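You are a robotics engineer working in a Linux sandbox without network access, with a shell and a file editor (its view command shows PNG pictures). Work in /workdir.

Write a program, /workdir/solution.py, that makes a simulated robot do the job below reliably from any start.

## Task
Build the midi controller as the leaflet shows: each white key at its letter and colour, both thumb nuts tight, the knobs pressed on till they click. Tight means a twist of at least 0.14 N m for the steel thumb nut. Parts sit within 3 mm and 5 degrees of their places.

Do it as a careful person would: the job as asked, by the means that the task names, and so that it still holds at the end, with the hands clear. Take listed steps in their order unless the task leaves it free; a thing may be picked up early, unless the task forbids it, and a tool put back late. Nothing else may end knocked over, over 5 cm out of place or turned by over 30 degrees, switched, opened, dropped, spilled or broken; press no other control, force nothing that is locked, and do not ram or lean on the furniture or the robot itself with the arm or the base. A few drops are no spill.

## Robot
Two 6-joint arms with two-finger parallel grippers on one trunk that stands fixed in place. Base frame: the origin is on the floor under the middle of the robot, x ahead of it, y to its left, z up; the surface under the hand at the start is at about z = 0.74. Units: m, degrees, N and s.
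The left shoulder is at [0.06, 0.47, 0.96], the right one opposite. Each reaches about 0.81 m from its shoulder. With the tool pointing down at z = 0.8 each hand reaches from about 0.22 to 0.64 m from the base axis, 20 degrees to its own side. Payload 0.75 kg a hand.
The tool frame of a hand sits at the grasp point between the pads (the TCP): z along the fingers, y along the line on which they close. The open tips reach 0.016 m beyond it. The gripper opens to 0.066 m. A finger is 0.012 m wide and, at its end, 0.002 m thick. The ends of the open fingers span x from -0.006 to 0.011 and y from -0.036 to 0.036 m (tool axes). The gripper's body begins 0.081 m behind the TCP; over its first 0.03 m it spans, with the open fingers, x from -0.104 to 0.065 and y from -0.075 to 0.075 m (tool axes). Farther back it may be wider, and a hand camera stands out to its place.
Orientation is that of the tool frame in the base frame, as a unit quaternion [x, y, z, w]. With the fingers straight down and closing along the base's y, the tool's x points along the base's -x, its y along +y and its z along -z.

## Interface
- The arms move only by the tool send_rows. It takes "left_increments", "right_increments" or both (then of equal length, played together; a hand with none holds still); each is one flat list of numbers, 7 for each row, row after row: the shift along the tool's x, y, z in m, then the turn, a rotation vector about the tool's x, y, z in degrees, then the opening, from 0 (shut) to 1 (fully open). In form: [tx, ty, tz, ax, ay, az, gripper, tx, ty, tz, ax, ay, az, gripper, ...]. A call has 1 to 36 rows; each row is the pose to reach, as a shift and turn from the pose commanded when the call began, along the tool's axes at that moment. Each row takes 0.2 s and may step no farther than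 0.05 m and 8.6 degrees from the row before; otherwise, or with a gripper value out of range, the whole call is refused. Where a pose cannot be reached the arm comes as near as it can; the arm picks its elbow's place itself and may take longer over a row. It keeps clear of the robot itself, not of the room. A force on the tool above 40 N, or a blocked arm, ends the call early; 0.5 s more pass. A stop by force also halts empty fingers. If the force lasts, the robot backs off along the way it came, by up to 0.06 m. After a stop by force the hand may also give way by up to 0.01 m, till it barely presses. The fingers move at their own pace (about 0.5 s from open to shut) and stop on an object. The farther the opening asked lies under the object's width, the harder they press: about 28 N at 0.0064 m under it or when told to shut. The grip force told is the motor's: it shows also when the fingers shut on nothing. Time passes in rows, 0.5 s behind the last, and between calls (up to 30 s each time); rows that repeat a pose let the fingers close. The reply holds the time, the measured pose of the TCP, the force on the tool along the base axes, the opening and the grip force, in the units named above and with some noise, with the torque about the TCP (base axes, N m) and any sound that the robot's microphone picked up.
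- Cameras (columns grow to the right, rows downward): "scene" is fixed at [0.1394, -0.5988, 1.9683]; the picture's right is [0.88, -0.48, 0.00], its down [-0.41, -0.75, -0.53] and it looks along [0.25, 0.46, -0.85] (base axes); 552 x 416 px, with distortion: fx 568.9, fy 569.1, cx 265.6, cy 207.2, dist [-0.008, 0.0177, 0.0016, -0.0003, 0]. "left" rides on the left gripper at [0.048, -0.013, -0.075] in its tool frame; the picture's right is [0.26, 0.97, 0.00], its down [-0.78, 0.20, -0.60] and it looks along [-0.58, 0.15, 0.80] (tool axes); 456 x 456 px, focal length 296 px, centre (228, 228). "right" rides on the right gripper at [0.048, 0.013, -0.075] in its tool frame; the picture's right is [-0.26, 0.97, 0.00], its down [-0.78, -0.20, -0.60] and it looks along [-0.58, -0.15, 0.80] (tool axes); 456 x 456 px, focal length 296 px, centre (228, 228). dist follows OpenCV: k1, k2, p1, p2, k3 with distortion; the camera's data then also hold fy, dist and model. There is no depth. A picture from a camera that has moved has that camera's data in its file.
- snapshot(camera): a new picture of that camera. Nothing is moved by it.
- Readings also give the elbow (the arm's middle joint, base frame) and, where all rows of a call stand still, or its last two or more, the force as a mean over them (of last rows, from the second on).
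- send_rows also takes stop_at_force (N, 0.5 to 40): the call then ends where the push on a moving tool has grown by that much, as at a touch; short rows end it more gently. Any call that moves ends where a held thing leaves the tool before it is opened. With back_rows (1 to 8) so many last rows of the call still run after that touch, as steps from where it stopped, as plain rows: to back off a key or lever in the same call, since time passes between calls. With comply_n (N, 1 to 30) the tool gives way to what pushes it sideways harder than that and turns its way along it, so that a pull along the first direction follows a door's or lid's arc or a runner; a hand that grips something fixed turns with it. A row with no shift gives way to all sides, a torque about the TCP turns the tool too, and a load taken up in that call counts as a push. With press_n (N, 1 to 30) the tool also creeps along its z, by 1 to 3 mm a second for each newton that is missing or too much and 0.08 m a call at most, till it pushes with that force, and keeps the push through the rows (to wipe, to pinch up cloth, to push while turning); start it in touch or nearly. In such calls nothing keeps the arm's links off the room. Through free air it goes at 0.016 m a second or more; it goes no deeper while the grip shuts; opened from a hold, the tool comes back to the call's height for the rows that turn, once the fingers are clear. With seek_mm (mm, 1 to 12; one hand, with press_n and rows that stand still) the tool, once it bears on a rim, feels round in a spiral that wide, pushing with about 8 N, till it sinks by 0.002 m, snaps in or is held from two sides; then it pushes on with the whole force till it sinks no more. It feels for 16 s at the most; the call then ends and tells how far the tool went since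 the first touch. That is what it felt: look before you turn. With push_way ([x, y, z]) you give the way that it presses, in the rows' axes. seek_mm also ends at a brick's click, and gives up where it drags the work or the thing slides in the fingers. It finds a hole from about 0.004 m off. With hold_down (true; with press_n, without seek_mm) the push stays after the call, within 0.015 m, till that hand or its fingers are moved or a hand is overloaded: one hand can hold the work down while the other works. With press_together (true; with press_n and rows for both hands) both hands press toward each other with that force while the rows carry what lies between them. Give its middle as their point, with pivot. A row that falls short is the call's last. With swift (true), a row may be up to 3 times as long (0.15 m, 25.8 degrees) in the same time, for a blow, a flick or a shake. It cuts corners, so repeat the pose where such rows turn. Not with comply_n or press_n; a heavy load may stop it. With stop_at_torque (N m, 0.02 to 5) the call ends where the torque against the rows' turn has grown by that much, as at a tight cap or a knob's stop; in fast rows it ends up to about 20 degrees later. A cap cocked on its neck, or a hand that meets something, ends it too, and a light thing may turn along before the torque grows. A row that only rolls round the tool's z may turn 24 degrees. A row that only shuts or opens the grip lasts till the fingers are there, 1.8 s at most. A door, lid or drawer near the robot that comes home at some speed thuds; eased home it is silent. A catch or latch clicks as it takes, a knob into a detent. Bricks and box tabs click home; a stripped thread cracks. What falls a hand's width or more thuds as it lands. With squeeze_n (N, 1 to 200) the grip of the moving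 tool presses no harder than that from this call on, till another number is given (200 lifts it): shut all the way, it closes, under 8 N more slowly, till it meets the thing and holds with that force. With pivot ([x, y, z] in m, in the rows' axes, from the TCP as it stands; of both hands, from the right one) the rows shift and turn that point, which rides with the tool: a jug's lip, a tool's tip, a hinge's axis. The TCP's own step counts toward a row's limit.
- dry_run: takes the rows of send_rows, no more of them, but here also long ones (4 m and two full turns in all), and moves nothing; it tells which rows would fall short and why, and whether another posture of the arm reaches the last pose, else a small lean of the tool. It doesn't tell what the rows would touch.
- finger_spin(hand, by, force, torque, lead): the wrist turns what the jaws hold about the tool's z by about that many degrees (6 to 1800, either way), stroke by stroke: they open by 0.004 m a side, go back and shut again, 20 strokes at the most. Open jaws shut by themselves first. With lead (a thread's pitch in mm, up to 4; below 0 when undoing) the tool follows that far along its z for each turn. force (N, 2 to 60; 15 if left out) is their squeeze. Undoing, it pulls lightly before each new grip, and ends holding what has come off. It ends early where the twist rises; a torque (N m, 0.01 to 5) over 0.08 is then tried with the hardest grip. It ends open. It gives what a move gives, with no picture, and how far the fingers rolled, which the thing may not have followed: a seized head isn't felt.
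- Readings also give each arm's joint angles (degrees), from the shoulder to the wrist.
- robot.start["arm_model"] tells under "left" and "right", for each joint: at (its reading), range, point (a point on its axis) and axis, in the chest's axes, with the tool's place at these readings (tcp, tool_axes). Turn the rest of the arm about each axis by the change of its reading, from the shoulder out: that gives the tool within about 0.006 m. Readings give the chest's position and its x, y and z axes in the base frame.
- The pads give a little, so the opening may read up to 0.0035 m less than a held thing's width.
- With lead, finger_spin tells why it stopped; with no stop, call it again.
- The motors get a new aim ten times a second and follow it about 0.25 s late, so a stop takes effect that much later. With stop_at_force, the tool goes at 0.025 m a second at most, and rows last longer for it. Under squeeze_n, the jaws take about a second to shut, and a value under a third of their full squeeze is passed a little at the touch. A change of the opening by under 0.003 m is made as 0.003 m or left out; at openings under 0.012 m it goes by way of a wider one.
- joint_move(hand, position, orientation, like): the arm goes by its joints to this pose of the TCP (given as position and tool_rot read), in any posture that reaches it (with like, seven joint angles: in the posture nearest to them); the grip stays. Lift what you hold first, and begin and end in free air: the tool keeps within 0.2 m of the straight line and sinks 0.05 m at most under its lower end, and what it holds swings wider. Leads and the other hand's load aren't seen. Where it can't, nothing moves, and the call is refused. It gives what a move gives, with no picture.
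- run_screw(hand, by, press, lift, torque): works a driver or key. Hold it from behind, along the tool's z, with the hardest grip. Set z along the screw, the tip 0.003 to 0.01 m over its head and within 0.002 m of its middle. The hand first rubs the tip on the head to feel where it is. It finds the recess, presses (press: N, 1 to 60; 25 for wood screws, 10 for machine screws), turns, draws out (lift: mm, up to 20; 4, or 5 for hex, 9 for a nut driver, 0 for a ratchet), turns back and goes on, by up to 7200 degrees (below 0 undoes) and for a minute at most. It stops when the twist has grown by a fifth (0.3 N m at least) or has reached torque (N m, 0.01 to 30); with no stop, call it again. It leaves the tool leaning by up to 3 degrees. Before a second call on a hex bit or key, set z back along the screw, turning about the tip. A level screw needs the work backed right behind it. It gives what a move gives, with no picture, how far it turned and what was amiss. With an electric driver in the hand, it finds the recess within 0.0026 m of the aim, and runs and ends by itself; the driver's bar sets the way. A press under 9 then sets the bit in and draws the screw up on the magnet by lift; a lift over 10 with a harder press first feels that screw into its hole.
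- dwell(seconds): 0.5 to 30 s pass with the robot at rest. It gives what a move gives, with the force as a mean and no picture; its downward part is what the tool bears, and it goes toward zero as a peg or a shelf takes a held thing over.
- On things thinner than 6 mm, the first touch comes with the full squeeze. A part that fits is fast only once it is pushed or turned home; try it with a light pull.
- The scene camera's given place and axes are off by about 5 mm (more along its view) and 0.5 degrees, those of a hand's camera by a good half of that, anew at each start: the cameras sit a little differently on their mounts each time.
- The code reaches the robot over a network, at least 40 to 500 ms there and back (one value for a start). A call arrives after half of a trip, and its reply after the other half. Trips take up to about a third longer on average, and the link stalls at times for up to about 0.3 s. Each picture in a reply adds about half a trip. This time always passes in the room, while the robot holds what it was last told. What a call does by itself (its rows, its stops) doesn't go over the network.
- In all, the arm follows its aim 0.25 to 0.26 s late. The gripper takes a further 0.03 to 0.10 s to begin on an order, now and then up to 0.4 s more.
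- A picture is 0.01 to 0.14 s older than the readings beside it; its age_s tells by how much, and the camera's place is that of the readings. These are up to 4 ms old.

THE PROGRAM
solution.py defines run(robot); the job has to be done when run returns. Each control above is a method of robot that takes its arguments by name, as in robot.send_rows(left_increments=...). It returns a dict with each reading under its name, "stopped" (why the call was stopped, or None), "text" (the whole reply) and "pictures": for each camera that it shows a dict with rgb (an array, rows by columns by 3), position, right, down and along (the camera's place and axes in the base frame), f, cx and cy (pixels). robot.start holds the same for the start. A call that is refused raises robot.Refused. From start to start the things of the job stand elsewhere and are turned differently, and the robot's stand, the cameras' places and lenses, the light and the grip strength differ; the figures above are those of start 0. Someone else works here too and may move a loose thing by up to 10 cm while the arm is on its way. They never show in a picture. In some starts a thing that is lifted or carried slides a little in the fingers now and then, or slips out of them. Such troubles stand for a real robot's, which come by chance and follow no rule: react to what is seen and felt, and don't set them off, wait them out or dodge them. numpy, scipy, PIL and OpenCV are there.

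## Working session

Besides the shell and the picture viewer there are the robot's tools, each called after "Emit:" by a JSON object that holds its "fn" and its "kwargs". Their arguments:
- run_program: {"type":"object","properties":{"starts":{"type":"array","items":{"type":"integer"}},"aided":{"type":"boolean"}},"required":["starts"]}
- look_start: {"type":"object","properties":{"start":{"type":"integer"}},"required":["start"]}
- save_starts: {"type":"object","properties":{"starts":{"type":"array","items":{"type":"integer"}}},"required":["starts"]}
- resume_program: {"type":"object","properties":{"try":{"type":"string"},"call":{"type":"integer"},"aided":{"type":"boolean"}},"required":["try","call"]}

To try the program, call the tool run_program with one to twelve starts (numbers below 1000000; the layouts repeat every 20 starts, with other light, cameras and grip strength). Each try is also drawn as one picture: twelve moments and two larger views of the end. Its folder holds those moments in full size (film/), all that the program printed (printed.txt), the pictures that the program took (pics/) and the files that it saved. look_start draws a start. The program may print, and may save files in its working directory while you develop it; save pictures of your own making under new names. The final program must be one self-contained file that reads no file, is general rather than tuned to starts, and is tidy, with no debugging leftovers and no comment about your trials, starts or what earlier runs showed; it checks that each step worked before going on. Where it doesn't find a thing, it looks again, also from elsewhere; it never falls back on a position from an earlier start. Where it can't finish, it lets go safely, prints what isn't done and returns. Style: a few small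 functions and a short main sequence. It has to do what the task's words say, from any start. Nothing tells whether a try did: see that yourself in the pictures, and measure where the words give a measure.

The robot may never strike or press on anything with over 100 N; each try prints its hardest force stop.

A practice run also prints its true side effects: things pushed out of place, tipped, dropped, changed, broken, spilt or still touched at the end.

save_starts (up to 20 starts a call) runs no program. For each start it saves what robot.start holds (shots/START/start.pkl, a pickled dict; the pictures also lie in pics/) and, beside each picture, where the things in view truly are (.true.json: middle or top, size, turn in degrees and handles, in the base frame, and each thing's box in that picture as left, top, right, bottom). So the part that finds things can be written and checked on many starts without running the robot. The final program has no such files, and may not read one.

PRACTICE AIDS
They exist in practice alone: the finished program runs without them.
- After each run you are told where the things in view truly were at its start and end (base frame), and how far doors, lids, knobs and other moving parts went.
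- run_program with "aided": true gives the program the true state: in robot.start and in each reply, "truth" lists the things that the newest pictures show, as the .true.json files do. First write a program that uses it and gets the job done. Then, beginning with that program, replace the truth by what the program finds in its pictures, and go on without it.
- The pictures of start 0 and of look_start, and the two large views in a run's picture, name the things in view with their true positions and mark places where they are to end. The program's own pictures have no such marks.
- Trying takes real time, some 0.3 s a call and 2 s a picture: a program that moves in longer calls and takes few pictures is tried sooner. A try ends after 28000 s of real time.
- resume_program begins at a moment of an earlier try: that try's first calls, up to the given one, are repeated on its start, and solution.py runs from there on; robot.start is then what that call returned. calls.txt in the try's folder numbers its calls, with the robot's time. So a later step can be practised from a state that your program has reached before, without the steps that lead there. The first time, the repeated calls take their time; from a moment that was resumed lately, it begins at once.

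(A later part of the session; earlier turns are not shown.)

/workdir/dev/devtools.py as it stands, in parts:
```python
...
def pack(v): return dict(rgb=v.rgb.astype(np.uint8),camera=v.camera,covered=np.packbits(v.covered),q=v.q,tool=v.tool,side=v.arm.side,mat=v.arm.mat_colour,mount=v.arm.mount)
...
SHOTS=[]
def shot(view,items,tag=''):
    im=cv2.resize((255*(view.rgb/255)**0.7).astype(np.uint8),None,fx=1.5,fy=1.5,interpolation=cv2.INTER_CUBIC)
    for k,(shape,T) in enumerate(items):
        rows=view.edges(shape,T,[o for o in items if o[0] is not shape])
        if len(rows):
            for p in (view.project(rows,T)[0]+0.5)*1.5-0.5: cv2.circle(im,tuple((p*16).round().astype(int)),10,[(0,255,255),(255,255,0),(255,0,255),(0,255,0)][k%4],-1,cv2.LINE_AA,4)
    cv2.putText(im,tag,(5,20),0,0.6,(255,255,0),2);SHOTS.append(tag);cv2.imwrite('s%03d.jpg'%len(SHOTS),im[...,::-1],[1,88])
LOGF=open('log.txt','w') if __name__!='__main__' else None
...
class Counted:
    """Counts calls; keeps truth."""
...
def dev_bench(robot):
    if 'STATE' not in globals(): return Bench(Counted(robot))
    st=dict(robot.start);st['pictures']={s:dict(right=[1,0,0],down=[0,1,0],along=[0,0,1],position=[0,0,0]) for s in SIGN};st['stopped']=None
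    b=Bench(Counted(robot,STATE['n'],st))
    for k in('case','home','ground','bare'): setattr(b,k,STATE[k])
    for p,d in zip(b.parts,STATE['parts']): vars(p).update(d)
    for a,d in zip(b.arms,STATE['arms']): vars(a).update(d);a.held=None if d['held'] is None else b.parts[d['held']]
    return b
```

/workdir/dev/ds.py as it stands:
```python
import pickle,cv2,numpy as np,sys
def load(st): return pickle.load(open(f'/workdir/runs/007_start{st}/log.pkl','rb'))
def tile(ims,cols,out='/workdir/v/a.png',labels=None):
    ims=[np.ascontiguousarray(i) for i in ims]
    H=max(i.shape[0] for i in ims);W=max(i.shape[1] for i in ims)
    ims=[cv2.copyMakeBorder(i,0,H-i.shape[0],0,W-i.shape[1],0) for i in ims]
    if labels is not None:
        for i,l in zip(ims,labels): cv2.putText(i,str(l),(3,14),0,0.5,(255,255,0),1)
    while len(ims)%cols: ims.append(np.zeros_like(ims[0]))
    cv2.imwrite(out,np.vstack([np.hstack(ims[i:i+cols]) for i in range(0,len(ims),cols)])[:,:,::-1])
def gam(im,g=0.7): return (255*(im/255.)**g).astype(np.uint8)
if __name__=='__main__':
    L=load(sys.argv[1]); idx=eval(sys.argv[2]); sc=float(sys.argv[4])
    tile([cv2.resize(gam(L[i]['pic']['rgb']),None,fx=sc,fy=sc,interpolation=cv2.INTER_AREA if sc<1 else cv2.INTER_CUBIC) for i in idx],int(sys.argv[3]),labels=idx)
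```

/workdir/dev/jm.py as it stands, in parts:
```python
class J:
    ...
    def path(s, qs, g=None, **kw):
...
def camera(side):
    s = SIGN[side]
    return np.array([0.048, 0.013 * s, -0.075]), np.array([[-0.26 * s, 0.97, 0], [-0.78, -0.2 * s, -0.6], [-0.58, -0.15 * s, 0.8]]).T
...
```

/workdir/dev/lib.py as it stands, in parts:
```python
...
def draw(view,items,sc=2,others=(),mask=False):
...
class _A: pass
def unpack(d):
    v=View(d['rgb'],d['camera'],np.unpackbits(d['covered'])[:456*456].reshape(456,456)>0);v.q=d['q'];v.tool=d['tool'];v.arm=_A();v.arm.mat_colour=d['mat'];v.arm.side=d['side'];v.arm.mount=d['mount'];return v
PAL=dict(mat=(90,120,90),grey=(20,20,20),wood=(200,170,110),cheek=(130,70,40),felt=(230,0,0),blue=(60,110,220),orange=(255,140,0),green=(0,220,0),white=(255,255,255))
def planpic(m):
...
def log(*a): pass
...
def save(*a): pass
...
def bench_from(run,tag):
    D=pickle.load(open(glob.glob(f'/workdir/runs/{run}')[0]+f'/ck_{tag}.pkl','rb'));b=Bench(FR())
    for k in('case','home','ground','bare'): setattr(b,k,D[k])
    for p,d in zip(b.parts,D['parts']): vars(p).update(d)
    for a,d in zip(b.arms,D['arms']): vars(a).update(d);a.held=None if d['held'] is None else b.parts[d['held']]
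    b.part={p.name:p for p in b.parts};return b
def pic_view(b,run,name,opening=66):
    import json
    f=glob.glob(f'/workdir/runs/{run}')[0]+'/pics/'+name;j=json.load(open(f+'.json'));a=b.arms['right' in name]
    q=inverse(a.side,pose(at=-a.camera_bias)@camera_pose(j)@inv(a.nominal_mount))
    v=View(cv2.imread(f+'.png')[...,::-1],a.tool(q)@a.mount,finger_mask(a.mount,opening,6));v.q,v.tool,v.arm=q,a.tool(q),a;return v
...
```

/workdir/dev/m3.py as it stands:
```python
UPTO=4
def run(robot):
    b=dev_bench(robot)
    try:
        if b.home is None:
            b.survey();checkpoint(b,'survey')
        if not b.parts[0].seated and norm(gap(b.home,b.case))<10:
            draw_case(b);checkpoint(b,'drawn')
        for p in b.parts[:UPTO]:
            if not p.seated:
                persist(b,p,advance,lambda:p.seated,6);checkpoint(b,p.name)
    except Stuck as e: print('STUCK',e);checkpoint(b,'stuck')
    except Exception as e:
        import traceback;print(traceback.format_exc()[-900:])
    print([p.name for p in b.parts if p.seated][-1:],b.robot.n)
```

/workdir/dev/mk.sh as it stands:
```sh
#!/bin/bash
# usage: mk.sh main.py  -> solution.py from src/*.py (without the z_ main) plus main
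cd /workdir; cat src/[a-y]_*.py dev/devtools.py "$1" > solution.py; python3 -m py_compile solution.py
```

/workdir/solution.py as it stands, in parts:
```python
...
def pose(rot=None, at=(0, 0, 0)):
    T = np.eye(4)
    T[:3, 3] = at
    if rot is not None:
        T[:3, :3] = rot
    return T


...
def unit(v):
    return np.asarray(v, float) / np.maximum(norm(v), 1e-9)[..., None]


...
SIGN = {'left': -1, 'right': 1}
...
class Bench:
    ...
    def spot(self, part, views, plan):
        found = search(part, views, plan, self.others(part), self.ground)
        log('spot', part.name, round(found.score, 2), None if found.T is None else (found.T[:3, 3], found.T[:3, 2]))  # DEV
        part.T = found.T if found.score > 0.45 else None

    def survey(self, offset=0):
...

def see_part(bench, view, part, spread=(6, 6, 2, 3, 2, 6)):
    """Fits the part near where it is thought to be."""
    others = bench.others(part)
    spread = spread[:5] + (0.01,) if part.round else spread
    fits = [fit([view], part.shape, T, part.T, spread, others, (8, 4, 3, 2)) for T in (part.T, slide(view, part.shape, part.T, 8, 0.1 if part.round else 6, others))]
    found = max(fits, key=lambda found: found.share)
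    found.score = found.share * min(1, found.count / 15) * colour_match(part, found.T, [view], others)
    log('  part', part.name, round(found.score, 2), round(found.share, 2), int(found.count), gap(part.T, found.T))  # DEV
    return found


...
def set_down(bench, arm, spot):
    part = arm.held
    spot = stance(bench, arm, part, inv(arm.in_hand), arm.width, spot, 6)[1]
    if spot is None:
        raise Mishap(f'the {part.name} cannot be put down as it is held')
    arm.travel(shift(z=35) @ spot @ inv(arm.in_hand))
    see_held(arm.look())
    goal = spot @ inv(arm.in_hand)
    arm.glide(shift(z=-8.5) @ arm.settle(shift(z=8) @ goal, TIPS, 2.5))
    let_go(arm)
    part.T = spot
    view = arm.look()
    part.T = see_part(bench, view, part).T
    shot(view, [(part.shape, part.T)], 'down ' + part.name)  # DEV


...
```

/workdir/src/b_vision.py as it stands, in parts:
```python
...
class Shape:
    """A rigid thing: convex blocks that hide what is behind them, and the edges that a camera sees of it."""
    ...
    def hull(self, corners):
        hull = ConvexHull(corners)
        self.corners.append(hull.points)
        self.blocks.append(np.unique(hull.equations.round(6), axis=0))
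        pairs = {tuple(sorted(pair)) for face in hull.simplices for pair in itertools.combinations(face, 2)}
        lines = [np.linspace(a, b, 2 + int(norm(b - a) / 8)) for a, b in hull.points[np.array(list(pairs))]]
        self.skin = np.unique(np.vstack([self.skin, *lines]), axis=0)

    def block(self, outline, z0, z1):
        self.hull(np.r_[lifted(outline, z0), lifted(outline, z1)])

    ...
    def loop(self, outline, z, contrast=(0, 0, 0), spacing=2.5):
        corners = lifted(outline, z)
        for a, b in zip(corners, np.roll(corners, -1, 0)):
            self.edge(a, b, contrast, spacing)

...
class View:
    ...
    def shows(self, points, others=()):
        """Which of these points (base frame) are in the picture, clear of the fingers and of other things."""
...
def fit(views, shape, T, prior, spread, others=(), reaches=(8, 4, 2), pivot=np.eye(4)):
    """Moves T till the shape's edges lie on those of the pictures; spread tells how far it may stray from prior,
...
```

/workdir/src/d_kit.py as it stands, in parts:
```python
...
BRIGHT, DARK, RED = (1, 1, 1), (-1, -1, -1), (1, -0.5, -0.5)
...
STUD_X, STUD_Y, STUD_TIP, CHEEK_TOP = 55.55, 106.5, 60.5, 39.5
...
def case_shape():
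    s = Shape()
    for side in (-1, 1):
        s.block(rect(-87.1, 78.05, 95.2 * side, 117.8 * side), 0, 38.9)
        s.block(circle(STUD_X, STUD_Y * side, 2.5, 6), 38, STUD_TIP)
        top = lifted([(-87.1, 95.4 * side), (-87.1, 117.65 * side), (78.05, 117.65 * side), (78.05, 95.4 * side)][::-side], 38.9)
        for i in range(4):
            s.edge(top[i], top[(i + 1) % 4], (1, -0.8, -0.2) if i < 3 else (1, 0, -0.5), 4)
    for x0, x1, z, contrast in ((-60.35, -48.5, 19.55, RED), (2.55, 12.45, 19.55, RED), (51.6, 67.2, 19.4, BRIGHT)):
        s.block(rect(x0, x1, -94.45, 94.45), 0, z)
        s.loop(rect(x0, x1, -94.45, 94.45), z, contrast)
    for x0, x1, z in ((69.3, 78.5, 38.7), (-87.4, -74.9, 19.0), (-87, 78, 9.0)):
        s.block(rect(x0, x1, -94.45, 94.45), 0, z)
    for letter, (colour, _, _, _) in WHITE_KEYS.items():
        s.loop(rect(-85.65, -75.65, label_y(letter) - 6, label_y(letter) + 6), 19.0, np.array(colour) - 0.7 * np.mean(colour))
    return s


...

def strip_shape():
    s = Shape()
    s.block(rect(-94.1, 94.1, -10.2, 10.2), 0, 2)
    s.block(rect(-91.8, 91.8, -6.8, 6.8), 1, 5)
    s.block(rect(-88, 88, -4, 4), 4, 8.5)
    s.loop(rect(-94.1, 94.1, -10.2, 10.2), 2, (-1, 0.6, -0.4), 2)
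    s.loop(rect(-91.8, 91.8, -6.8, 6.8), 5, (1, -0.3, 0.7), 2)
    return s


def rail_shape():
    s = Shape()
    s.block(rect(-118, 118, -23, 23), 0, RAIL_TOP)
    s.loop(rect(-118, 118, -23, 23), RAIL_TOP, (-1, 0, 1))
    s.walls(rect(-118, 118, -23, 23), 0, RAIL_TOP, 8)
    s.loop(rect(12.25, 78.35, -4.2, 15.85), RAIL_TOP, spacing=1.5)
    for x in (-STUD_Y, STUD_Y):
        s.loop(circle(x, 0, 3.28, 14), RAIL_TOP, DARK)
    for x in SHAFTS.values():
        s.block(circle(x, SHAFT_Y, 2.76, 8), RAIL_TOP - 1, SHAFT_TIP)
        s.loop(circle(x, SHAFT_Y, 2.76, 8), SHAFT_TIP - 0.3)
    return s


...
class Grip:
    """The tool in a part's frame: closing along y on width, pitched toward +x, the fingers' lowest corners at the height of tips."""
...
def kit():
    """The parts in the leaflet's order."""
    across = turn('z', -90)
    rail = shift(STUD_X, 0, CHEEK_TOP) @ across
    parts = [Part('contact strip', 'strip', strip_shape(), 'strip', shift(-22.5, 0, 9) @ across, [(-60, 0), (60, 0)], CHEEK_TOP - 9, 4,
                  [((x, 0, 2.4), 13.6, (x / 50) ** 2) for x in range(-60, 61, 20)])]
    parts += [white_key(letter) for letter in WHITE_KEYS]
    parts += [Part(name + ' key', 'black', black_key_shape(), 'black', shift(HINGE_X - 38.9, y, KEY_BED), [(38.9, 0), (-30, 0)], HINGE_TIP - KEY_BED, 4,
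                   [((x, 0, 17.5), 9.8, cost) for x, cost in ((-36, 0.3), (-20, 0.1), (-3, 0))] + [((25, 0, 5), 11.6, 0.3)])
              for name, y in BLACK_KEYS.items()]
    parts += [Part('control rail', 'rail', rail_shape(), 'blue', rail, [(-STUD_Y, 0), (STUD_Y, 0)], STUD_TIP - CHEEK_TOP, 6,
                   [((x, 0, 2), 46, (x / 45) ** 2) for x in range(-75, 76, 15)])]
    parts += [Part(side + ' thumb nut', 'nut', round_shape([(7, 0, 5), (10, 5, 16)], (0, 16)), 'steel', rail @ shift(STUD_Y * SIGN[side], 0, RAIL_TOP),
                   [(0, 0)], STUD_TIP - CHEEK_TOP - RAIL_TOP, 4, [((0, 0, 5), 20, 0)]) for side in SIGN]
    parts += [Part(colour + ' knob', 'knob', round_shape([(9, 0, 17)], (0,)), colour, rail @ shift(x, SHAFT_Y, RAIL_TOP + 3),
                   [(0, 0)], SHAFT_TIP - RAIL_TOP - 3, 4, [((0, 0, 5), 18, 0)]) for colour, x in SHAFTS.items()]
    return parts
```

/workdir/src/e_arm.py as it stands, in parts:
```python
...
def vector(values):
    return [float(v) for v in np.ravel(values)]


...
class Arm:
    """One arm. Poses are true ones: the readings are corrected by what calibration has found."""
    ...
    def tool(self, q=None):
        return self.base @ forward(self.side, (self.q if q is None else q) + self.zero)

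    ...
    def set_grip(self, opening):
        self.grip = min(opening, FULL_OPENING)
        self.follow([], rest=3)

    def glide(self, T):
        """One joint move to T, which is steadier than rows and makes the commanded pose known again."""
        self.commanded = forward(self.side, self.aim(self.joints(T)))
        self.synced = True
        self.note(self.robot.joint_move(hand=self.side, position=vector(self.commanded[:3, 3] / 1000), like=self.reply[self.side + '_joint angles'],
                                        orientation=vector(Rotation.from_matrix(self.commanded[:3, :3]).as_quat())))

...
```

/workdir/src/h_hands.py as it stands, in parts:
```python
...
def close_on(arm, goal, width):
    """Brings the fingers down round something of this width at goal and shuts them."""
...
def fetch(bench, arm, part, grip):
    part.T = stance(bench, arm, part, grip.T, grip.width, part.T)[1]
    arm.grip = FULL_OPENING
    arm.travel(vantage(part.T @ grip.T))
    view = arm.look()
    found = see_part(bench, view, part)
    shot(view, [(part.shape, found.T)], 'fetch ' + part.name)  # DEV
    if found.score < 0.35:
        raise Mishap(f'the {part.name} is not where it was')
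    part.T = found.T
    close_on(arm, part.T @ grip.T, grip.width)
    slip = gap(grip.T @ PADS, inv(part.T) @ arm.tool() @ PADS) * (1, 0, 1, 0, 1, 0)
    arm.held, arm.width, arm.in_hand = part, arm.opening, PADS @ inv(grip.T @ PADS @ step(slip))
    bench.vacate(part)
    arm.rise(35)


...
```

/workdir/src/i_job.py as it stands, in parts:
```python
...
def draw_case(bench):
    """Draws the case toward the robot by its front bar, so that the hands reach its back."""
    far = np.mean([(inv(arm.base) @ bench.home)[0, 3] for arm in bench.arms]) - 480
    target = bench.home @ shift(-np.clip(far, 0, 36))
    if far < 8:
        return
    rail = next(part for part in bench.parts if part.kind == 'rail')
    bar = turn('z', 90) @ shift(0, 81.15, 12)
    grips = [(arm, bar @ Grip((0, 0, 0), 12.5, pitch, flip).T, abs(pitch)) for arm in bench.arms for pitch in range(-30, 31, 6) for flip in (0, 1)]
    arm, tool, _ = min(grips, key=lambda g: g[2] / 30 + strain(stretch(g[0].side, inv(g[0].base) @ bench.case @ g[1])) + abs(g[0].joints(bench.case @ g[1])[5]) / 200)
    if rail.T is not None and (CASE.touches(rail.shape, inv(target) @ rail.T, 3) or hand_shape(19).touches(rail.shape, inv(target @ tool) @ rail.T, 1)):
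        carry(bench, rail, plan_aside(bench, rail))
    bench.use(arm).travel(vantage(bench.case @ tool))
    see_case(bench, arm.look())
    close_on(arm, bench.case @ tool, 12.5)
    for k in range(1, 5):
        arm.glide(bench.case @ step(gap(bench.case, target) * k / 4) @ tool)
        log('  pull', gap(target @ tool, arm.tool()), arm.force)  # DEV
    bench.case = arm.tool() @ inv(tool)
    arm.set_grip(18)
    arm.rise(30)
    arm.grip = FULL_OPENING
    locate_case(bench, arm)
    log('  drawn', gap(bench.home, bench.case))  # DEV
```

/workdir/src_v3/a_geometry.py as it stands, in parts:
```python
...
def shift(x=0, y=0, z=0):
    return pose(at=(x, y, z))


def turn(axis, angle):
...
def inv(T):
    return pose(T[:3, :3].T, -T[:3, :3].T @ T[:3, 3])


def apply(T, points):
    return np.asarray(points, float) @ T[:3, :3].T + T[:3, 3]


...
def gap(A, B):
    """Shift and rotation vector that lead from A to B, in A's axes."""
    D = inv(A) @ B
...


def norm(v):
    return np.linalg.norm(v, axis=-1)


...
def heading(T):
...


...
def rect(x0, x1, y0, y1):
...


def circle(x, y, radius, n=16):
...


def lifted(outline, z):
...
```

View /workdir/v/a.png

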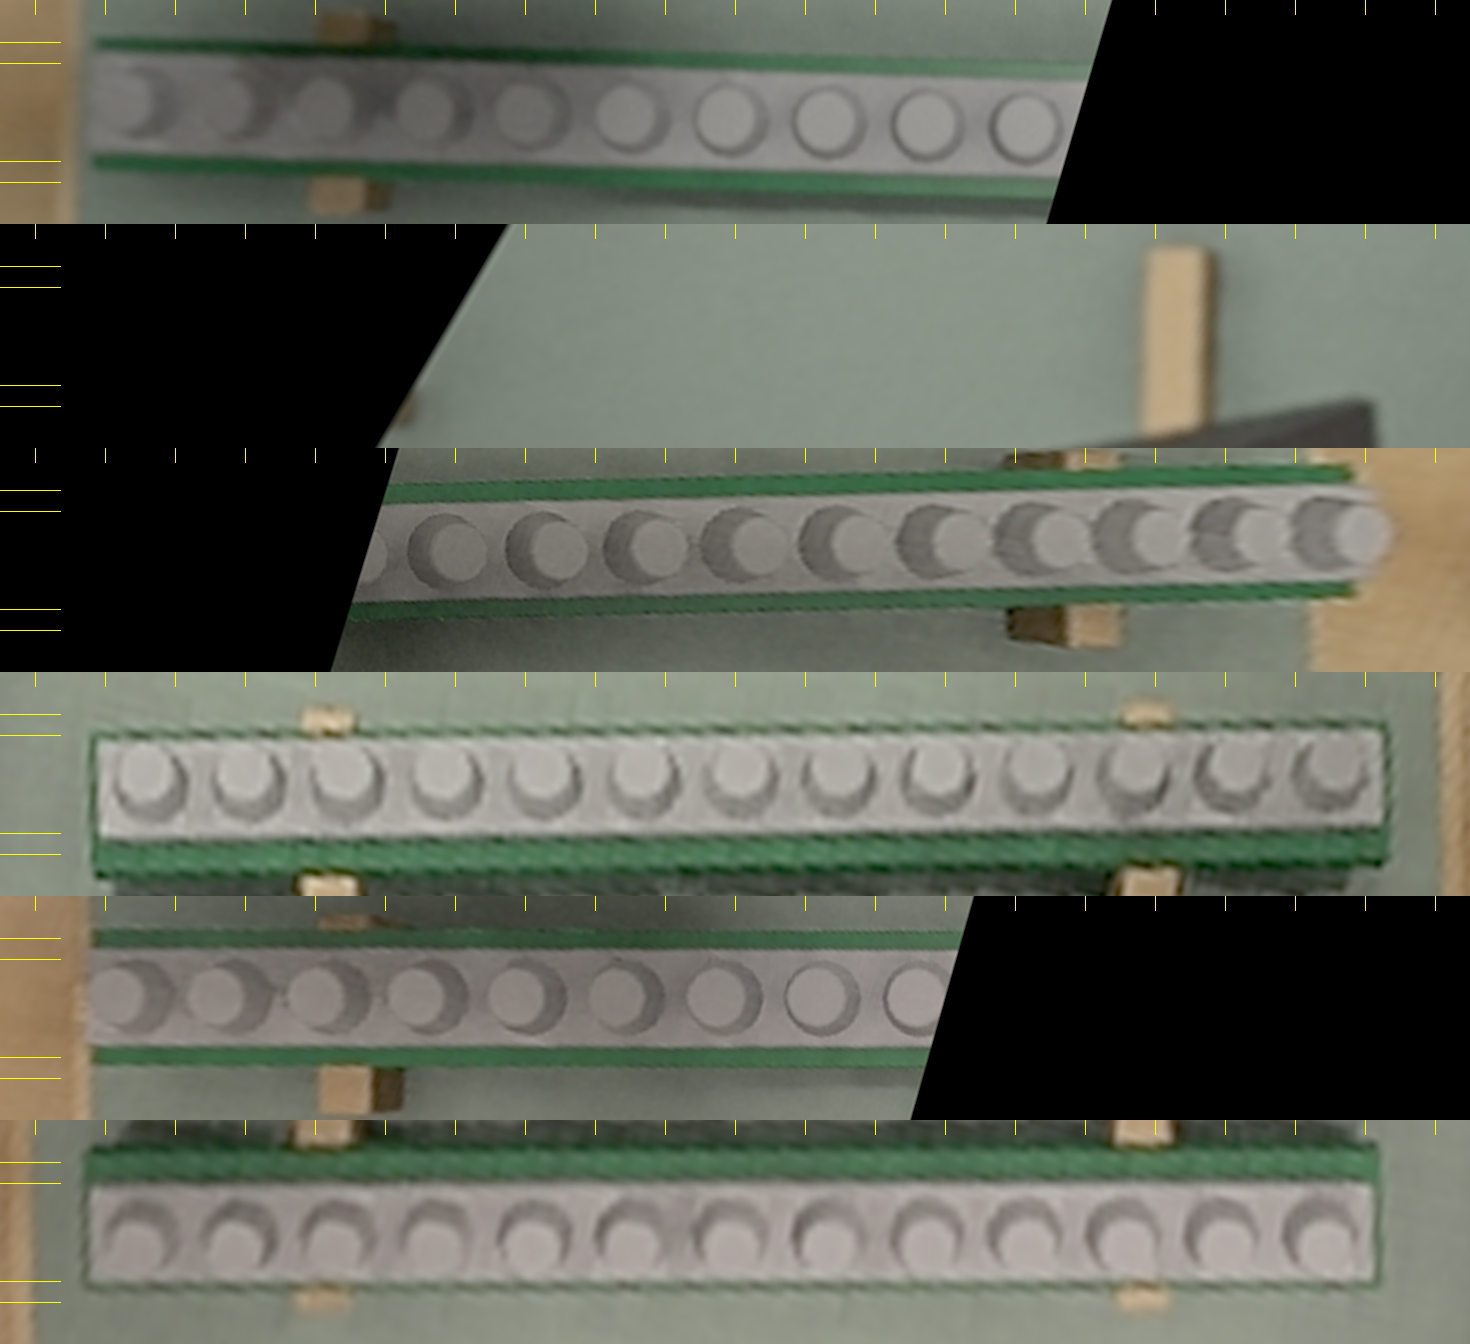

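```bash
cd /workdir; cat > dev/ed.py <<'E'
def sub(f,a,b):
    f='/workdir/src/'+[x for x in __import__('os').listdir('/workdir/src') if x.startswith(f+'_')][0] if len(f)==1 else f
    s=open(f).read(); assert s.count(a)==1,(f,s.count(a),a); open(f,'w').write(s.replace(a,b))
def between(f,a,z,b):
    f='/workdir/src/'+[x for x in __import__('os').listdir('/workdir/src') if x.startswith(f+'_')][0]
    s=open(f).read(); i=s.index(a); j=s.index(z,i+1) if z else len(s); open(f,'w').write(s[:i]+b+s[j:])
E
cd dev; python3 - <<'E'
from ed import *
between('d','def strip_shape():','def rail_shape','''def strip_shape():
    s = Shape()
    s.block(rect(-94, 94, -10, 10), 0, 2.6)
    s.block(rect(-92, 92, -7, 7), 1, 5.5)
    s.loop(rect(-94, 94, -10, 10), 2.6, (-1, 0.6, -0.4), 3)
    s.loop(rect(-92, 92, -7, 7), 5.5, (1, -0.3, 0.7), 3)
    for x in np.arange(-6, 7) * 14.1:
        s.hull(np.r_[lifted(circle(x, 0, 5.2, 6), 5.4), lifted(circle(x, 0, 3.7, 6), 8.7)])
        s.loop(circle(x, 0, 3.85, 10), 8.75, BRIGHT)
    return s


''')
sub('d',"((69.3, 78.5, 38.7), (-87.4, -74.9, 19.0), (-87, 78, 9.0))","((69.3, 78.5, 38.7), (-87.4, -74.9, 19.0), (-87, 78, 9.0), (-36, -34.1, 12.8), (-10.9, -9, 12.8))")
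sub('d',"shift(-22.5, 0, 9) @ across, [(-60, 0), (60, 0)], CHEEK_TOP - 9, 4,","shift(-22.5, 0, 10.7) @ across, [(-60, 0), (60, 0)], CHEEK_TOP - 10.7, 4,")
sub('d',"[((x, 0, 2.4), 13.6, (x / 50) ** 2) for x in range(-60, 61, 20)]","[((x, 0, 1.3), 20, (x / 50) ** 2) for x in range(-60, 61, 20)]")
sub('h',"    close_on(arm, part.T @ grip.T, grip.width)","    close_on(arm, shift(z=-2 * (part.kind == 'strip')) @ part.T @ grip.T, grip.width)")
between('i',"    for k in range(1, 5):","    arm.set_grip(18)",'''    aim = bench.case @ tool
    for _ in range(10):
        miss = (target @ tool - arm.tool())[:3, 3]
        if norm(miss[:2]) < 3:
            break
        aim = shift(*miss[:2] * min(0.8, 11 / norm(miss[:2]))) @ aim
        arm.glide(aim)
        log('  pull', gap(target @ tool, arm.tool()), arm.force)  # DEV
    arm.glide(arm.tool())
    bench.case = arm.tool() @ inv(tool)
''')
sub('/workdir/dev/devtools.py',"SHOTS.append(tag);","SHOTS.append(tag);save('v%03d'%len(SHOTS),pack(view)|dict(rgb=cv2.imencode('.png',view.rgb.astype(np.uint8))[1],items=[T for _,T in items],tag=tag,opening=view.arm.opening,in_hand=view.arm.in_hand,truth=view.arm.robot.truth));log('  shot',len(SHOTS),tag);")
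sub('/workdir/dev/lib.py',"def unpack(d):\n","def unpack(d):\n    if d['rgb'].ndim<3: d=d|dict(rgb=cv2.imdecode(d['rgb'],1))\n")
E
cat > q2.py <<'E'
from lib import *
ims=[]
for run in('019_start2','019_start1','019_start0'):
    b=bench_from(run,'survey');p=b.parts[0];fs=sorted(os.path.basename(f)[:-4] for f in glob.glob(f'/workdir/runs/{run}/pics/*_right.png'))[1:]
    T=b.case@shift(-75,-240,8)@turn('z',heading(p.T))
    V=[pic_view(b,run,f) for f in fs[10:27]];V=[v for v in V if v.shows(apply(T,[(x,0,5) for x in range(-90,91,10)])).mean()>0.5];V.sort(key=lambda v:norm(v.camera[:3,3]-T[:3,3]))
    for v in V[:4]:
        f=fit([v],p.shape,p.T,p.T,(5,5,5,3,2,5),(),(6,4,3,2));print(round(f.share,2),gap(T,f.T),apply(inv(T),v.camera[:3,3]))
    f=fit(V[:1],p.shape,p.T,p.T,(5,5,5,3,2,5),(),(6,4,3,2));ims.append(draw(V[0],[(p.shape,f.T)],3)[:950,450:950])
cv2.imwrite('/workdir/v/a.png',np.hstack(ims)[...,::-1])
E
python3 q2.py
```

```text
0.77 [-0.32 -1.1   0.44 -0.24 -0.21 -1.6 ] [ 43.18 -11.5  160.29]
0.76 [-0.38 -1.06 -0.61 -0.64  0.26 -1.67] [ 13.21  43.64 271.11]
0.65 [ 0.09 -0.72 -1.15  0.51 -0.03 -1.51] [   5.5  -100.1   269.07]
0.55 [-0.78 -0.89 -0.14  0.54  0.07 -1.65] [ 22.23 169.97 272.12]
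0.83 [ 1.29  2.19 -0.59  0.8   0.01  1.22] [-112.26    6.66  121.85]
0.86 [-0.8   0.73 -0.41  0.96  0.15  0.54] [123.56 -15.27 111.14]
0.87 [ 0.54  2.14 -1.31  2.45 -0.01  1.13] [ -1.03 -58.88 248.47]
0.85 [ 0.57  1.06 -1.82  2.2   0.08  0.54] [ -8.37 -32.96 274.53]
0.83 [-1.43  1.37  0.04 -1.43 -0.23 -0.13] [ 53.87  -3.63 150.8 ]
0.84 [-0.71 -0.9   0.07 -1.21 -0.3   0.08] [ 62.75  -7.6  148.89]
0.87 [-0.42 -1.25 -0.68 -1.72 -0.31  0.14] [ 59.2   26.3  231.23]
0.84 [-1.06  1.04 -1.64 -3.03 -0.04 -0.17] [ -1.81  58.16 248.24]
```

View /workdir/v/a.png

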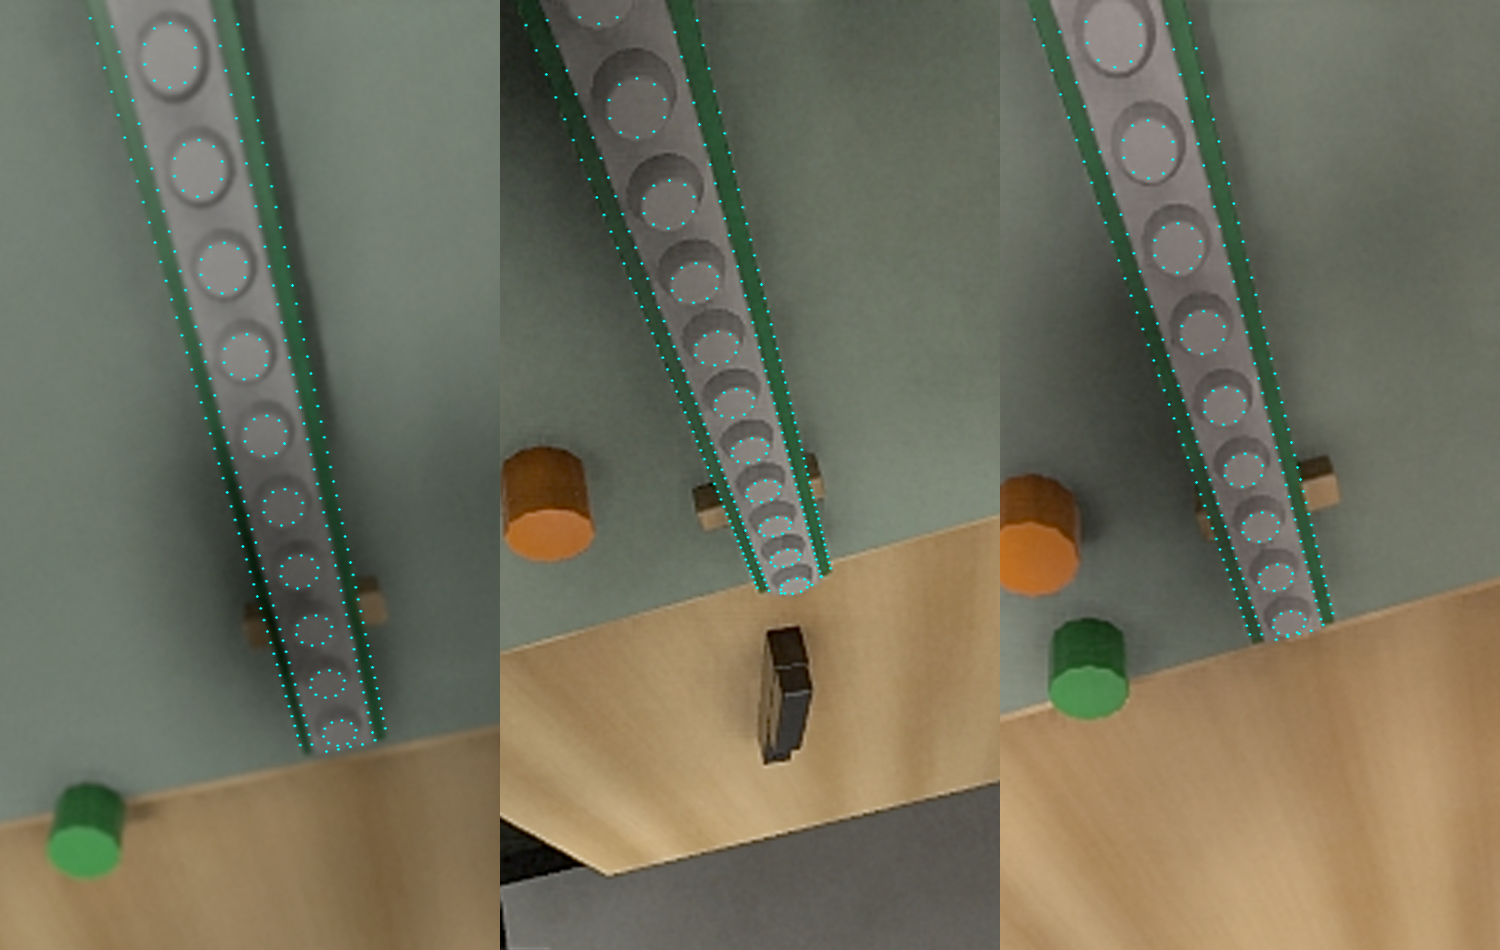

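```bash
cd /workdir/dev; python3 - <<'E'
from ed import *
sub('h','''def see_part(bench''','''def levelled(part, T):
    """T without the slight roll or lean that a fit leaves in a thing which lies flat."""
    axis = min((1, 2), key=lambda k: abs(T[2, k]))
    lean = np.degrees(np.arccos(abs(T[2, 2]).clip(0, 1)))
    if part.round and lean < 20:
        now, due = T[:3, 2], (0, 0, np.sign(T[2, 2]))
    elif abs(T[2, axis]) < 0.1 or part.round and lean > 75:
        now = T[:3, 2 if part.round else axis]
        due = unit(now * (1, 1, 0))
    else:
        return T
    middle = pose(at=apply(T, part.middle))
    return middle @ pose(Rotation.align_vectors([due], [now])[0].as_matrix()) @ inv(middle) @ T


def see_part(bench''')
sub('h',"    part.T = found.T\n    close_on","    part.T = levelled(part, found.T)\n    close_on")
sub('h',"    part.T = see_part(bench, view, part).T\n","    part.T = levelled(part, see_part(bench, view, part).T)\n")
sub('g',"        part.T = found.T if found.score > 0.45 else None","        part.T = levelled(part, found.T) if found.score > 0.45 else None")
sub('/workdir/dev/devtools.py',"    if 'STATE' not in globals(): return Bench(Counted(robot))\n","    if 'STATES' not in globals() or robot.start['clock']<1: return Bench(Counted(robot))\n    STATE=min(STATES,key=lambda S:abs(max(a['reply']['clock'] for a in S['arms'])-robot.start['clock'])+sum(norm(np.array(max((a['reply'] for a in S['arms']),key=lambda r:r['clock'])[s+'_joint angles'])-robot.start[s+'_joint angles']) for s in SIGN))\n")
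E
cat > mkr.sh <<'E'
#!/bin/bash
# usage: mkr.sh main.py run:checkpoint ... ; prints the calls to resume from
cd /workdir; m=$1; shift; python3 - "$@" <<'P' > /tmp/state.py
import sys,glob,pickle,zlib,base64
S=[]
for a in sys.argv[1:]:
    r,t=a.split(':');d=glob.glob('/workdir/runs/'+r)[0];S.append(pickle.load(open(f'{d}/ck_{t}.pkl','rb')));print(d.split('/')[-1],S[-1]['n'],file=sys.stderr)
print('STATES=pickle.loads(zlib.decompress(base64.b64decode(%r)))'%base64.b64encode(zlib.compress(pickle.dumps(S))))
P
cat src/[a-y]_*.py dev/devtools.py /tmp/state.py "$m" > solution.py; python3 -m py_compile solution.py
E
cd ..; dev/mkr.sh dev/m3.py 019_start0:survey 019_start1:survey 019_start2:survey
```

```text
019_start0 96
019_start1 104
019_start2 103
```

Emit:
{"fn": "resume_program", "kwargs": {"try": "019_start2", "call": 103}}

```text
start 2: the program ran to its end; ended at 403 s after 135 calls; force stops 0; side effects: none; picture: runs/020_start2/film.png
truly, at the start (base frame, m): contact strip middle [0.4, -0.35, 0.762], turned -90.0 degrees; low c key middle [0.517, 0.153, 0.756], turned -90.0 degrees; black key middle [0.546, -0.271, 0.761], turned -75.0 degrees; d key middle [0.352, 0.101, 0.756], turned -90.0 degrees; black key middle [0.515, -0.311, 0.761], turned -90.0 degrees; e key middle [0.517, 0.049, 0.756], turned -90.0 degrees; f key middle [0.288, 0.254, 0.755], turned -175.0 degrees; black key middle [0.515, -0.352, 0.761], turned -90.0 degrees; g key middle [0.352, 0.049, 0.756], turned -90.0 degrees; black key middle [0.515, -0.393, 0.761], turned -90.0 degrees; a key middle [0.517, 0.101, 0.756], turned -90.0 degrees; black key middle [0.529, -0.484, 0.758], turned -177.0 degrees; b key middle [0.352, 0.153, 0.756], turned -90.0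 degrees; high c key middle [0.484, 0.274, 0.754], turned 9.0 degrees; control rail middle [0.317, -0.11, 0.768], turned -90.0 degrees; steel thumb nut middle [0.25, -0.251, 0.75], turned -94.0 degrees
truly, at the end (base frame, m): contact strip middle [0.452, -0.111, 0.764], turned 90.0 degrees; low c key middle [0.472, -0.028, 0.776], turned -90.0 degrees; black key middle [0.546, -0.271, 0.761], turned -75.0 degrees; d key middle [0.352, 0.101, 0.756], turned -90.0 degrees; black key middle [0.515, -0.311, 0.761], turned -90.0 degrees; e key middle [0.517, 0.049, 0.756], turned -90.0 degrees; f key middle [0.288, 0.254, 0.755], turned -175.0 degrees; black key middle [0.515, -0.352, 0.761], turned -90.0 degrees; g key middle [0.352, 0.049, 0.756], turned -90.0 degrees; black key middle [0.515, -0.393, 0.761], turned -90.0 degrees; a key middle [0.517, 0.101, 0.756], turned -90.0 degrees; black key middle [0.529, -0.484, 0.758], turned -177.0 degrees; b key middle [0.352, 0.153, 0.756], turned -90.0 degrees; high c key middle [0.484, 0.274, 0.754], turned 9.0 degrees; control rail middle [0.317, -0.11, 0.768], turned -90.0 degrees; steel thumb nut middle [0.25, -0.251, 0.75], turned -94.0 degrees
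STUCK the D key would not go in
['C key'] 238
```

Emit:
{"fn": "resume_program", "kwargs": {"try": "019_start1", "call": 104}}

```text
start 1: the program ran to its end; ended at 352 s after 124 calls; force stops 0; side effects: none; picture: runs/021_start1/film.png
truly, at the start (base frame, m): contact strip middle [0.45, -0.2, 0.762], turned -90.0 degrees; low c key middle [0.567, 0.303, 0.756], turned -90.0 degrees; black key middle [0.565, -0.12, 0.761], turned -90.0 degrees; d key middle [0.402, 0.251, 0.756], turned -90.0 degrees; black key middle [0.565, -0.161, 0.761], turned -90.0 degrees; e key middle [0.567, 0.199, 0.756], turned -90.0 degrees; f key middle [0.39, 0.469, 0.747], turned -53.0 degrees; black key middle [0.565, -0.202, 0.761], turned -90.0 degrees; g key middle [0.402, 0.199, 0.756], turned -90.0 degrees; black key middle [0.565, -0.243, 0.761], turned -90.0 degrees; a key middle [0.567, 0.251, 0.756], turned -90.0 degrees; black key middle [0.433, -0.4, 0.752], turned 167.0 degrees; b key middle [0.379, 0.291, 0.756], turned -89.0 degrees; high c key middle [0.593, 0.417, 0.753], turned 50.0 degrees; control rail middle [0.367, 0.04, 0.768], turned -90.0 degrees; steel thumb nut middle [0.377, -0.112, 0.757], turned 138.0 degrees
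truly, at the end (base frame, m): contact strip middle [0.467, 0.043, 0.764], turned -87.0 degrees; low c key middle [0.483, 0.127, 0.776], turned -87.0 degrees; black key middle [0.565, -0.12, 0.761], turned -90.0 degrees; d key middle [0.402, 0.251, 0.756], turned -90.0 degrees; black key middle [0.565, -0.161, 0.761], turned -90.0 degrees; e key middle [0.567, 0.199, 0.756], turned -90.0 degrees; f key middle [0.39, 0.469, 0.747], turned -53.0 degrees; black key middle [0.565, -0.202, 0.761], turned -90.0 degrees; g key middle [0.402, 0.199, 0.756], turned -90.0 degrees; black key middle [0.565, -0.243, 0.761], turned -90.0 degrees; a key middle [0.567, 0.251, 0.756], turned -90.0 degrees; black key middle [0.433, -0.4, 0.752], turned 167.0 degrees; b key middle [0.379, 0.291, 0.756], turned -89.0 degrees; high c key middle [0.593, 0.417, 0.753], turned 51.0 degrees; control rail middle [0.367, 0.04, 0.768], turned -90.0 degrees; steel thumb nut middle [0.377, -0.112, 0.757], turned 138.0 degrees
STUCK there is no way to bring the C key to its place
['contact strip'] 228
```

```bash
cd /workdir; for s in 020_start2 021_start1; do echo "== $s"; grep -v shot runs/$s/log.txt | cut -c1-150 | head -110; done
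```

```text
== 020_start2
CHECKPOINT drawn 103 cpu 1
MOVE contact strip right (0, 0, 1.3) 0 1 None t 200.4
  part contact strip 0.77 0.77 221 [ 0.28 -0.09  0.22  0.24 -0.1  -0.03]
settle 0 [ 0.    0.38 -0.67  0.    0.41 -0.67]
  grip 18.7 [ 0.32  0.39  0.3  -0.24  0.09 -0.07]
  held 0.64 154 [ 0.39  0.06 -0.    0.01 -0.31 -0.08] w 18.7
  case 0.91 212 [0.09 0.13 0.22 0.07 0.08 0.02]
  miss [ 0.38 -1.88 20.86  0.5  -1.85 20.76]
settle 2 [-0.44  0.09 -0.31 -0.33  0.04 -0.08]
  held 0.59 141 [-0.01  0.01 -0.06 -0.    0.12  0.02] w 18.7
  case 0.9 188 [-0.18 -0.09 -0.04  0.03 -0.01  0.11]
  miss [-0.38 -0.44 -0.72 -0.66 -0.57 -0.13]
settle 2 [ 0.15 -0.08  0.03  0.37 -0.01 -0.24]
  sink [ 0.61 -0.24 -0.06 -0.04 -0.19 -0.36] [0.9 0.6 1.9]
  sink [-0.41 -0.93 -0.72 -0.43 -0.92 -0.8 ] [-4.9 -4.5  1.1]
  sink [-0.23 -0.46  0.08 -0.27 -0.42 -0.32] [-5.1 -4.5  0.9]
  sink [-0.18 -0.91 -0.   -0.38 -0.91 -0.21] [-4.8 -5.9  1.2]
  sink [-0.64 -0.88 -1.22 -1.03 -0.89 -1.24] [-6.3 -5.4  0.9]
  held 0.58 141 [-0.04 -0.05  0.28 -0.03 -0.52 -0.09] w 18.7
  end [-1.26 -1.09 -1.15 -1.57 -1.1  -1.83] drop 4.9999873873219265
  case 0.85 385 [ 0.01 -0.06 -0.33 -0.07  0.06 -0.16]
  part contact strip 0.56 0.56 167 [ 0.74  0.44 -1.16  0.34  0.22 -0.04]
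  part contact strip 0.56 0.56 166 [ 0.15  1.22 -4.39  0.23 -0.69 -0.13]
  seated True [ 0.74  0.48 -0.93  0.74  0.39 -1.39]
CHECKPOINT contact strip 139 cpu 4
MOVE C key left (-48, 0, 9.5) 24 1 None t 90.4
  part C key 0.99 0.99 115 [ 0.42 -0.69  0.23 -0.06 -0.04  0.03]
settle 0 [-0.07  0.1   0.02 -0.03  0.1   0.06]
  grip 21.5 [-0.52 -0.41  0.92 -0.02 -0.09 -0.38]
  held 0.98 75 [ 0.31  0.36 -0.19 -0.14  0.5   0.2 ] w 21.5
  case 0.73 279 [ 0.33  0.21  0.17 -0.09  0.    0.06]
  miss [-2.93  1.81 17.92 -2.96  2.27 17.78]
settle 3 [ 0.25  0.64 -0.35  0.27  0.41 -0.22]
  held 0.99 75 [-0.01  0.03 -0.05  0.04  0.11 -0.01] w 21.5
  case 0.69 233 [0.13 0.   0.14 0.   0.04 0.02]
  miss [ 1.21  1.89 -0.32  1.24  1.6  -0.46]
settle 2 [ 0.1   0.39 -0.49  0.09  0.53 -0.4 ]
  sink [1.3  1.83 2.78 1.33 1.47 2.71] [-1.6  3.2  4.4]
  sink [2.28 0.1  3.86 2.29 0.02 3.48] [0.1 0.1 3.6]
  held 0.99 76 [-0.02 -0.01 -0.13  0.06  0.82 -0.05] w 21.5
  end [2.21 0.31 5.39 2.24 0.14 3.8 ] drop 12.99993614609616
  held 0.98 75 [-0.09  0.03  0.15  0.05  0.58 -0.03] w 21.5
  case 0.73 307 [ 0.03 -0.31 -0.62  0.05 -0.05 -0.05]
  miss [-1.58 -0.86 22.44 -1.6  -0.56 21.77]
settle 1 [ 0.38  0.41 -0.03  0.39  0.23  0.01]
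  held 0.99 76 [ 0.02 -0.   -0.07  0.05  0.19 -0.03] w 21.5
  case 0.65 231 [-0.06  0.36  0.41 -0.06  0.05  0.08]
  miss [ 0.73  1.06 -0.48  0.75  0.83 -0.87]
settle 3 [-0.36  0.21 -0.37 -0.35  0.09 -0.41]
  sink [1.19 0.89 2.86 1.25 0.21 2.36] [ 0.3 -1.6  3.2]
  sink [ 0.46  0.08  2.17  0.5  -0.39  1.84] [ 1.  -2.1  1.5]
  held 0.99 76 [ 0.   -0.01 -0.05  0.03  0.25 -0.01] w 21.5
  end [ 0.17  0.23  2.08  0.2  -0.08  1.27] drop 12.999933564577532
  case 0.75 494 [-0.11  0.03  0.05  0.09  0.01 -0.06]
  part C key 0.99 0.99 116 [-0.08  0.08  0.11  0.07 -0.33 -0.08]
  part C key 0.94 0.94 108 [ 0.22  0.84 -8.74  0.63 -3.18 -0.33]
  seated True [-0.07  0.    0.47 -0.07  0.11 -0.01]
CHECKPOINT C key 194 cpu 7
MOVE D key left (-48, 0, 9.5) 36 1 None t 313.2
  part D key 0.99 0.99 129 [ 0.65 -0.51  0.01  0.06 -0.01  0.01]
MISHAP stopped (left hand): the arm was blocked (hand on the robot's body); the commanded pose is now the measured one
spot D key 0.99 (array([340.97,  87.22, 748.18]), array([-0.01,  0.03,  1.  ]))
MOVE D key left (-48, 0, 9.5) 36 1 None t 338.9
  part D key 0.99 0.99 128 [ 0.51 -0.47  0.32 -0.15  0.16  0.1 ]
MISHAP stopped (left hand): the arm was blocked (hand on the robot's body); the commanded pose is now the measured one
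spot D key 0.99 (array([341.03,  87.9 , 748.49]), array([-0.  , -0.02,  1.  ]))
MOVE D key left (-48, 0, 9.5) 36 1 None t 370.6
  part D key 0.99 0.99 130 [ 0.34 -0.73  0.12 -0.08  0.03  0.06]
MISHAP stopped (left hand): the arm was blocked (hand on the robot's body); the commanded pose is now the measured one
spot D key 0.99 (array([340.91,  87.4 , 749.28]), array([0.01, 0.01, 1.  ]))
CHECKPOINT stuck 238 cpu 19
== 021_start1
  case 0.93 320 [-0.13 -0.02  0.13 -0.06  0.04 -0.08]
settle 1 [ 0.1  -0.2   0.47  0.1  -0.13  0.51]
  grip 13.3 [ 0.98  0.45  1.76  0.2   0.3  -0.16]
  pull [ 3.17 32.39  0.93 -0.35 -0.15 -0.42] [ 12.8 -10.7  -4.3]
  pull [ 5.5  25.34  0.61 -0.71 -0.12 -0.68] [13.1 -9.3 -5.7]
  pull [ 6.44 18.39  0.39 -0.76  0.25 -1.18] [12.5 -7.5 -5.2]
  pull [ 6.19 11.45  0.23 -0.97  0.29 -1.68] [13.6 -6.6 -2.6]
  pull [ 4.53  6.39  0.49 -0.83  0.31 -1.94] [12.6 -5.7 -5.5]
  pull [ 3.18  3.93  0.64 -0.94  0.42 -2.26] [14.3 -5.1 -3.7]
  pull [ 2.85  3.45  0.8  -1.21  0.68 -2.58] [6.7 5.4 3.5]
  pull [ 2.63  2.74  0.8  -1.05  0.68 -2.58] [4.7 9.6 2.4]
  pull [ 1.44  1.56  0.83 -1.06  0.69 -2.74] [4.5 7.6 2. ]
  case 0.93 670 [-0.34 -1.27  0.3  -0.84  0.74 -0.04]
  drawn [-34.84   5.29   0.22  -0.09   0.04   2.96]
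CHECKPOINT drawn 130 cpu 1
MOVE contact strip right (20, 0, 1.3) -30 1 None t 199.2
  part contact strip 0.86 0.86 266 [-1.21 -0.16  0.09 -1.02 -0.18 -0.14]
settle 2 [ 0.35 -0.55  0.02  0.35 -0.52  0.02]
  grip 18.8 [-0.5  -1.22 -0.35  0.04 -0.03 -0.2 ]
  held 0.79 159 [-1.47 -0.05 -0.85 -0.21  0.07 -0.29] w 18.8
  case 0.91 255 [-0.29 -0.17 -0.08  0.12  0.06 -0.09]
  miss [-5.08 -1.22 17.36 -3.4  -1.5  19.09]
settle 7 [0.46 0.4  1.   0.4  0.38 1.05]
  held 0.73 147 [-0.06  0.02  0.14 -0.03 -0.05  0.06] w 18.8
  case 0.93 240 [ 0.38 -0.33  0.05  0.03  0.   -0.06]
  miss [0.81 0.2  0.61 0.54 0.2  0.58]
settle 5 [ 0.55 -0.13 -0.2   0.04 -0.23  0.18]
  sink [-0.1   0.03 -0.28 -0.1   0.   -0.15] [-4.  -3.5  2.4]
  sink [-1.41  0.34 -1.25 -0.85  0.39 -1.42] [-4.3 -3.9  2.3]
  sink [-0.46  1.01 -1.38 -0.72  1.01 -1.4 ] [-6.3 -5.7  1.5]
  sink [-0.88  0.61  0.2  -0.63  0.63  0.07] [-7.5 -6.9  2.6]
  sink [-0.59  0.7   1.16 -0.97  0.69  0.74] [-7.7 -7.7  2.5]
  held 0.66 132 [ 0.28  0.1  -0.4  -0.07  0.07  0.05] w 18.8
  end [-0.58 -0.12  0.88 -0.91 -0.13  0.72] drop 4.999989898167133
  case 0.9 430 [-0.48  0.35 -0.24 -0.05 -0.03  0.09]
  part contact strip 0.71 0.71 176 [-0.73 -0.36 -2.04 -0.46  0.43  0.06]
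  part contact strip 0.63 0.63 198 [-2.14 -0.96  3.06 -0.66 -3.55  0.12]
  seated True [-0.73 -0.42 -1.58 -0.73 -0.3  -2.49]
CHECKPOINT contact strip 186 cpu 3
MOVE C key left (-35, 0, 9.5) 0 1 None t 238.2
  part C key 0.98 0.98 106 [-0.32  0.24  0.21 -0.3  -0.31 -0.07]
settle 0 [-0.25 -0.01 -0.12 -0.32 -0.   -0.07]
  grip 21.1 [ 0.57 -0.97  0.52 -0.01  0.2  -0.07]
  held 0.71 60 [ 0.12  0.11 -1.26  0.04  1.14  0.17] w 21.1
  case 0.74 270 [-0.12 -0.96  0.35  0.03 -0.09 -0.  ]
  miss [ 1.16  0.44 23.34  1.11  1.1  21.81]
settle 5 [-0.48  0.05 -1.03 -0.46 -0.2  -0.97]
  held 0.86 74 [ 0.06  0.01 -0.05  0.04  0.32 -0.01] w 21.1
  case 0.68 192 [ 0.56  0.72 -0.4   0.01 -0.01  0.05]
  miss [-0.56  0.27 -1.02 -0.54  0.11 -1.53]
settle 2 [ 0.01  0.26  1.37 -0.02  0.55  0.86]
  sink [ 0.14  0.04 -0.53  0.13  0.15 -0.87] [ 0.6 -0.3  1.4]
  sink [-0.07  0.13  0.3  -0.07  0.23 -0.06] [-1.4  0.4  6.4]
  held 0.9 76 [-0.1   0.06  0.23 -0.   -0.15  0.03] w 21.1
  end [ 0.01  0.58 -0.42 -0.    0.76 -0.6 ] drop 12.999992587166503
  case 0.77 432 [-0.27 -0.34  0.27  0.08  0.06 -0.09]
  part C key 0.98 0.98 107 [ 0.03  0.07  0.66 -0.42 -0.16  0.26]
  part C key 0.98 0.98 107 [ 1.4  -0.08 -7.28 -0.1  -2.43  0.42]
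  seated False [1.24 0.88 7.83 1.35 0.29 4.14]
CHECKPOINT stuck 228 cpu 13
```

```bash
cd /workdir; python3 - <<'E'
import cv2,glob,numpy as np
fs=sorted(glob.glob('runs/020_start2/pics/*_left.png'))
im=[cv2.imread(f) for f in fs[-6:]]+[cv2.resize(cv2.imread(f),(456,456)) for f in sorted(glob.glob('runs/020_start2/film/*'))[-3:]]
im=[(255*(i/255)**0.6).astype(np.uint8) for i in im]
cv2.imwrite('v/a.png',np.vstack([np.hstack(im[i:i+3]) for i in(0,3,6)]))
E
cat > dev/m4.py <<'E'
def run(robot):
    a=Arm(robot,'left')
    def probe(T):
        rows=np.r_[gap(a.commanded,T)/(1000,1000,1000,1,1,1),0.5]
        try: return robot.dry_run(left_increments=vector(rows))
        except robot.Refused as e: return dict(text='REF '+str(e))
    G=Grip((0,0,9.5),22,0,0)
    for x,y,p,f in((293,88,36,1),(293,88,36,0),(250,88,36,0),(293,88,20,1),(200,88,0,1),(150,88,0,0)):
        r=probe(shift(x,y,749)@Grip((0,0,9.5),22,-p,1-f).T@np.eye(4)) if 0 else probe(shift(x,y,749)@Grip((0,0,9.5),22,p,f).T)
        print(x,y,p,f,{k:v for k,v in r.items() if k not in('pictures',)} if x==293 and p==36 and f else r['text'][:300])
E
dev/mk.sh dev/m4.py
```

```text
(no output)
```

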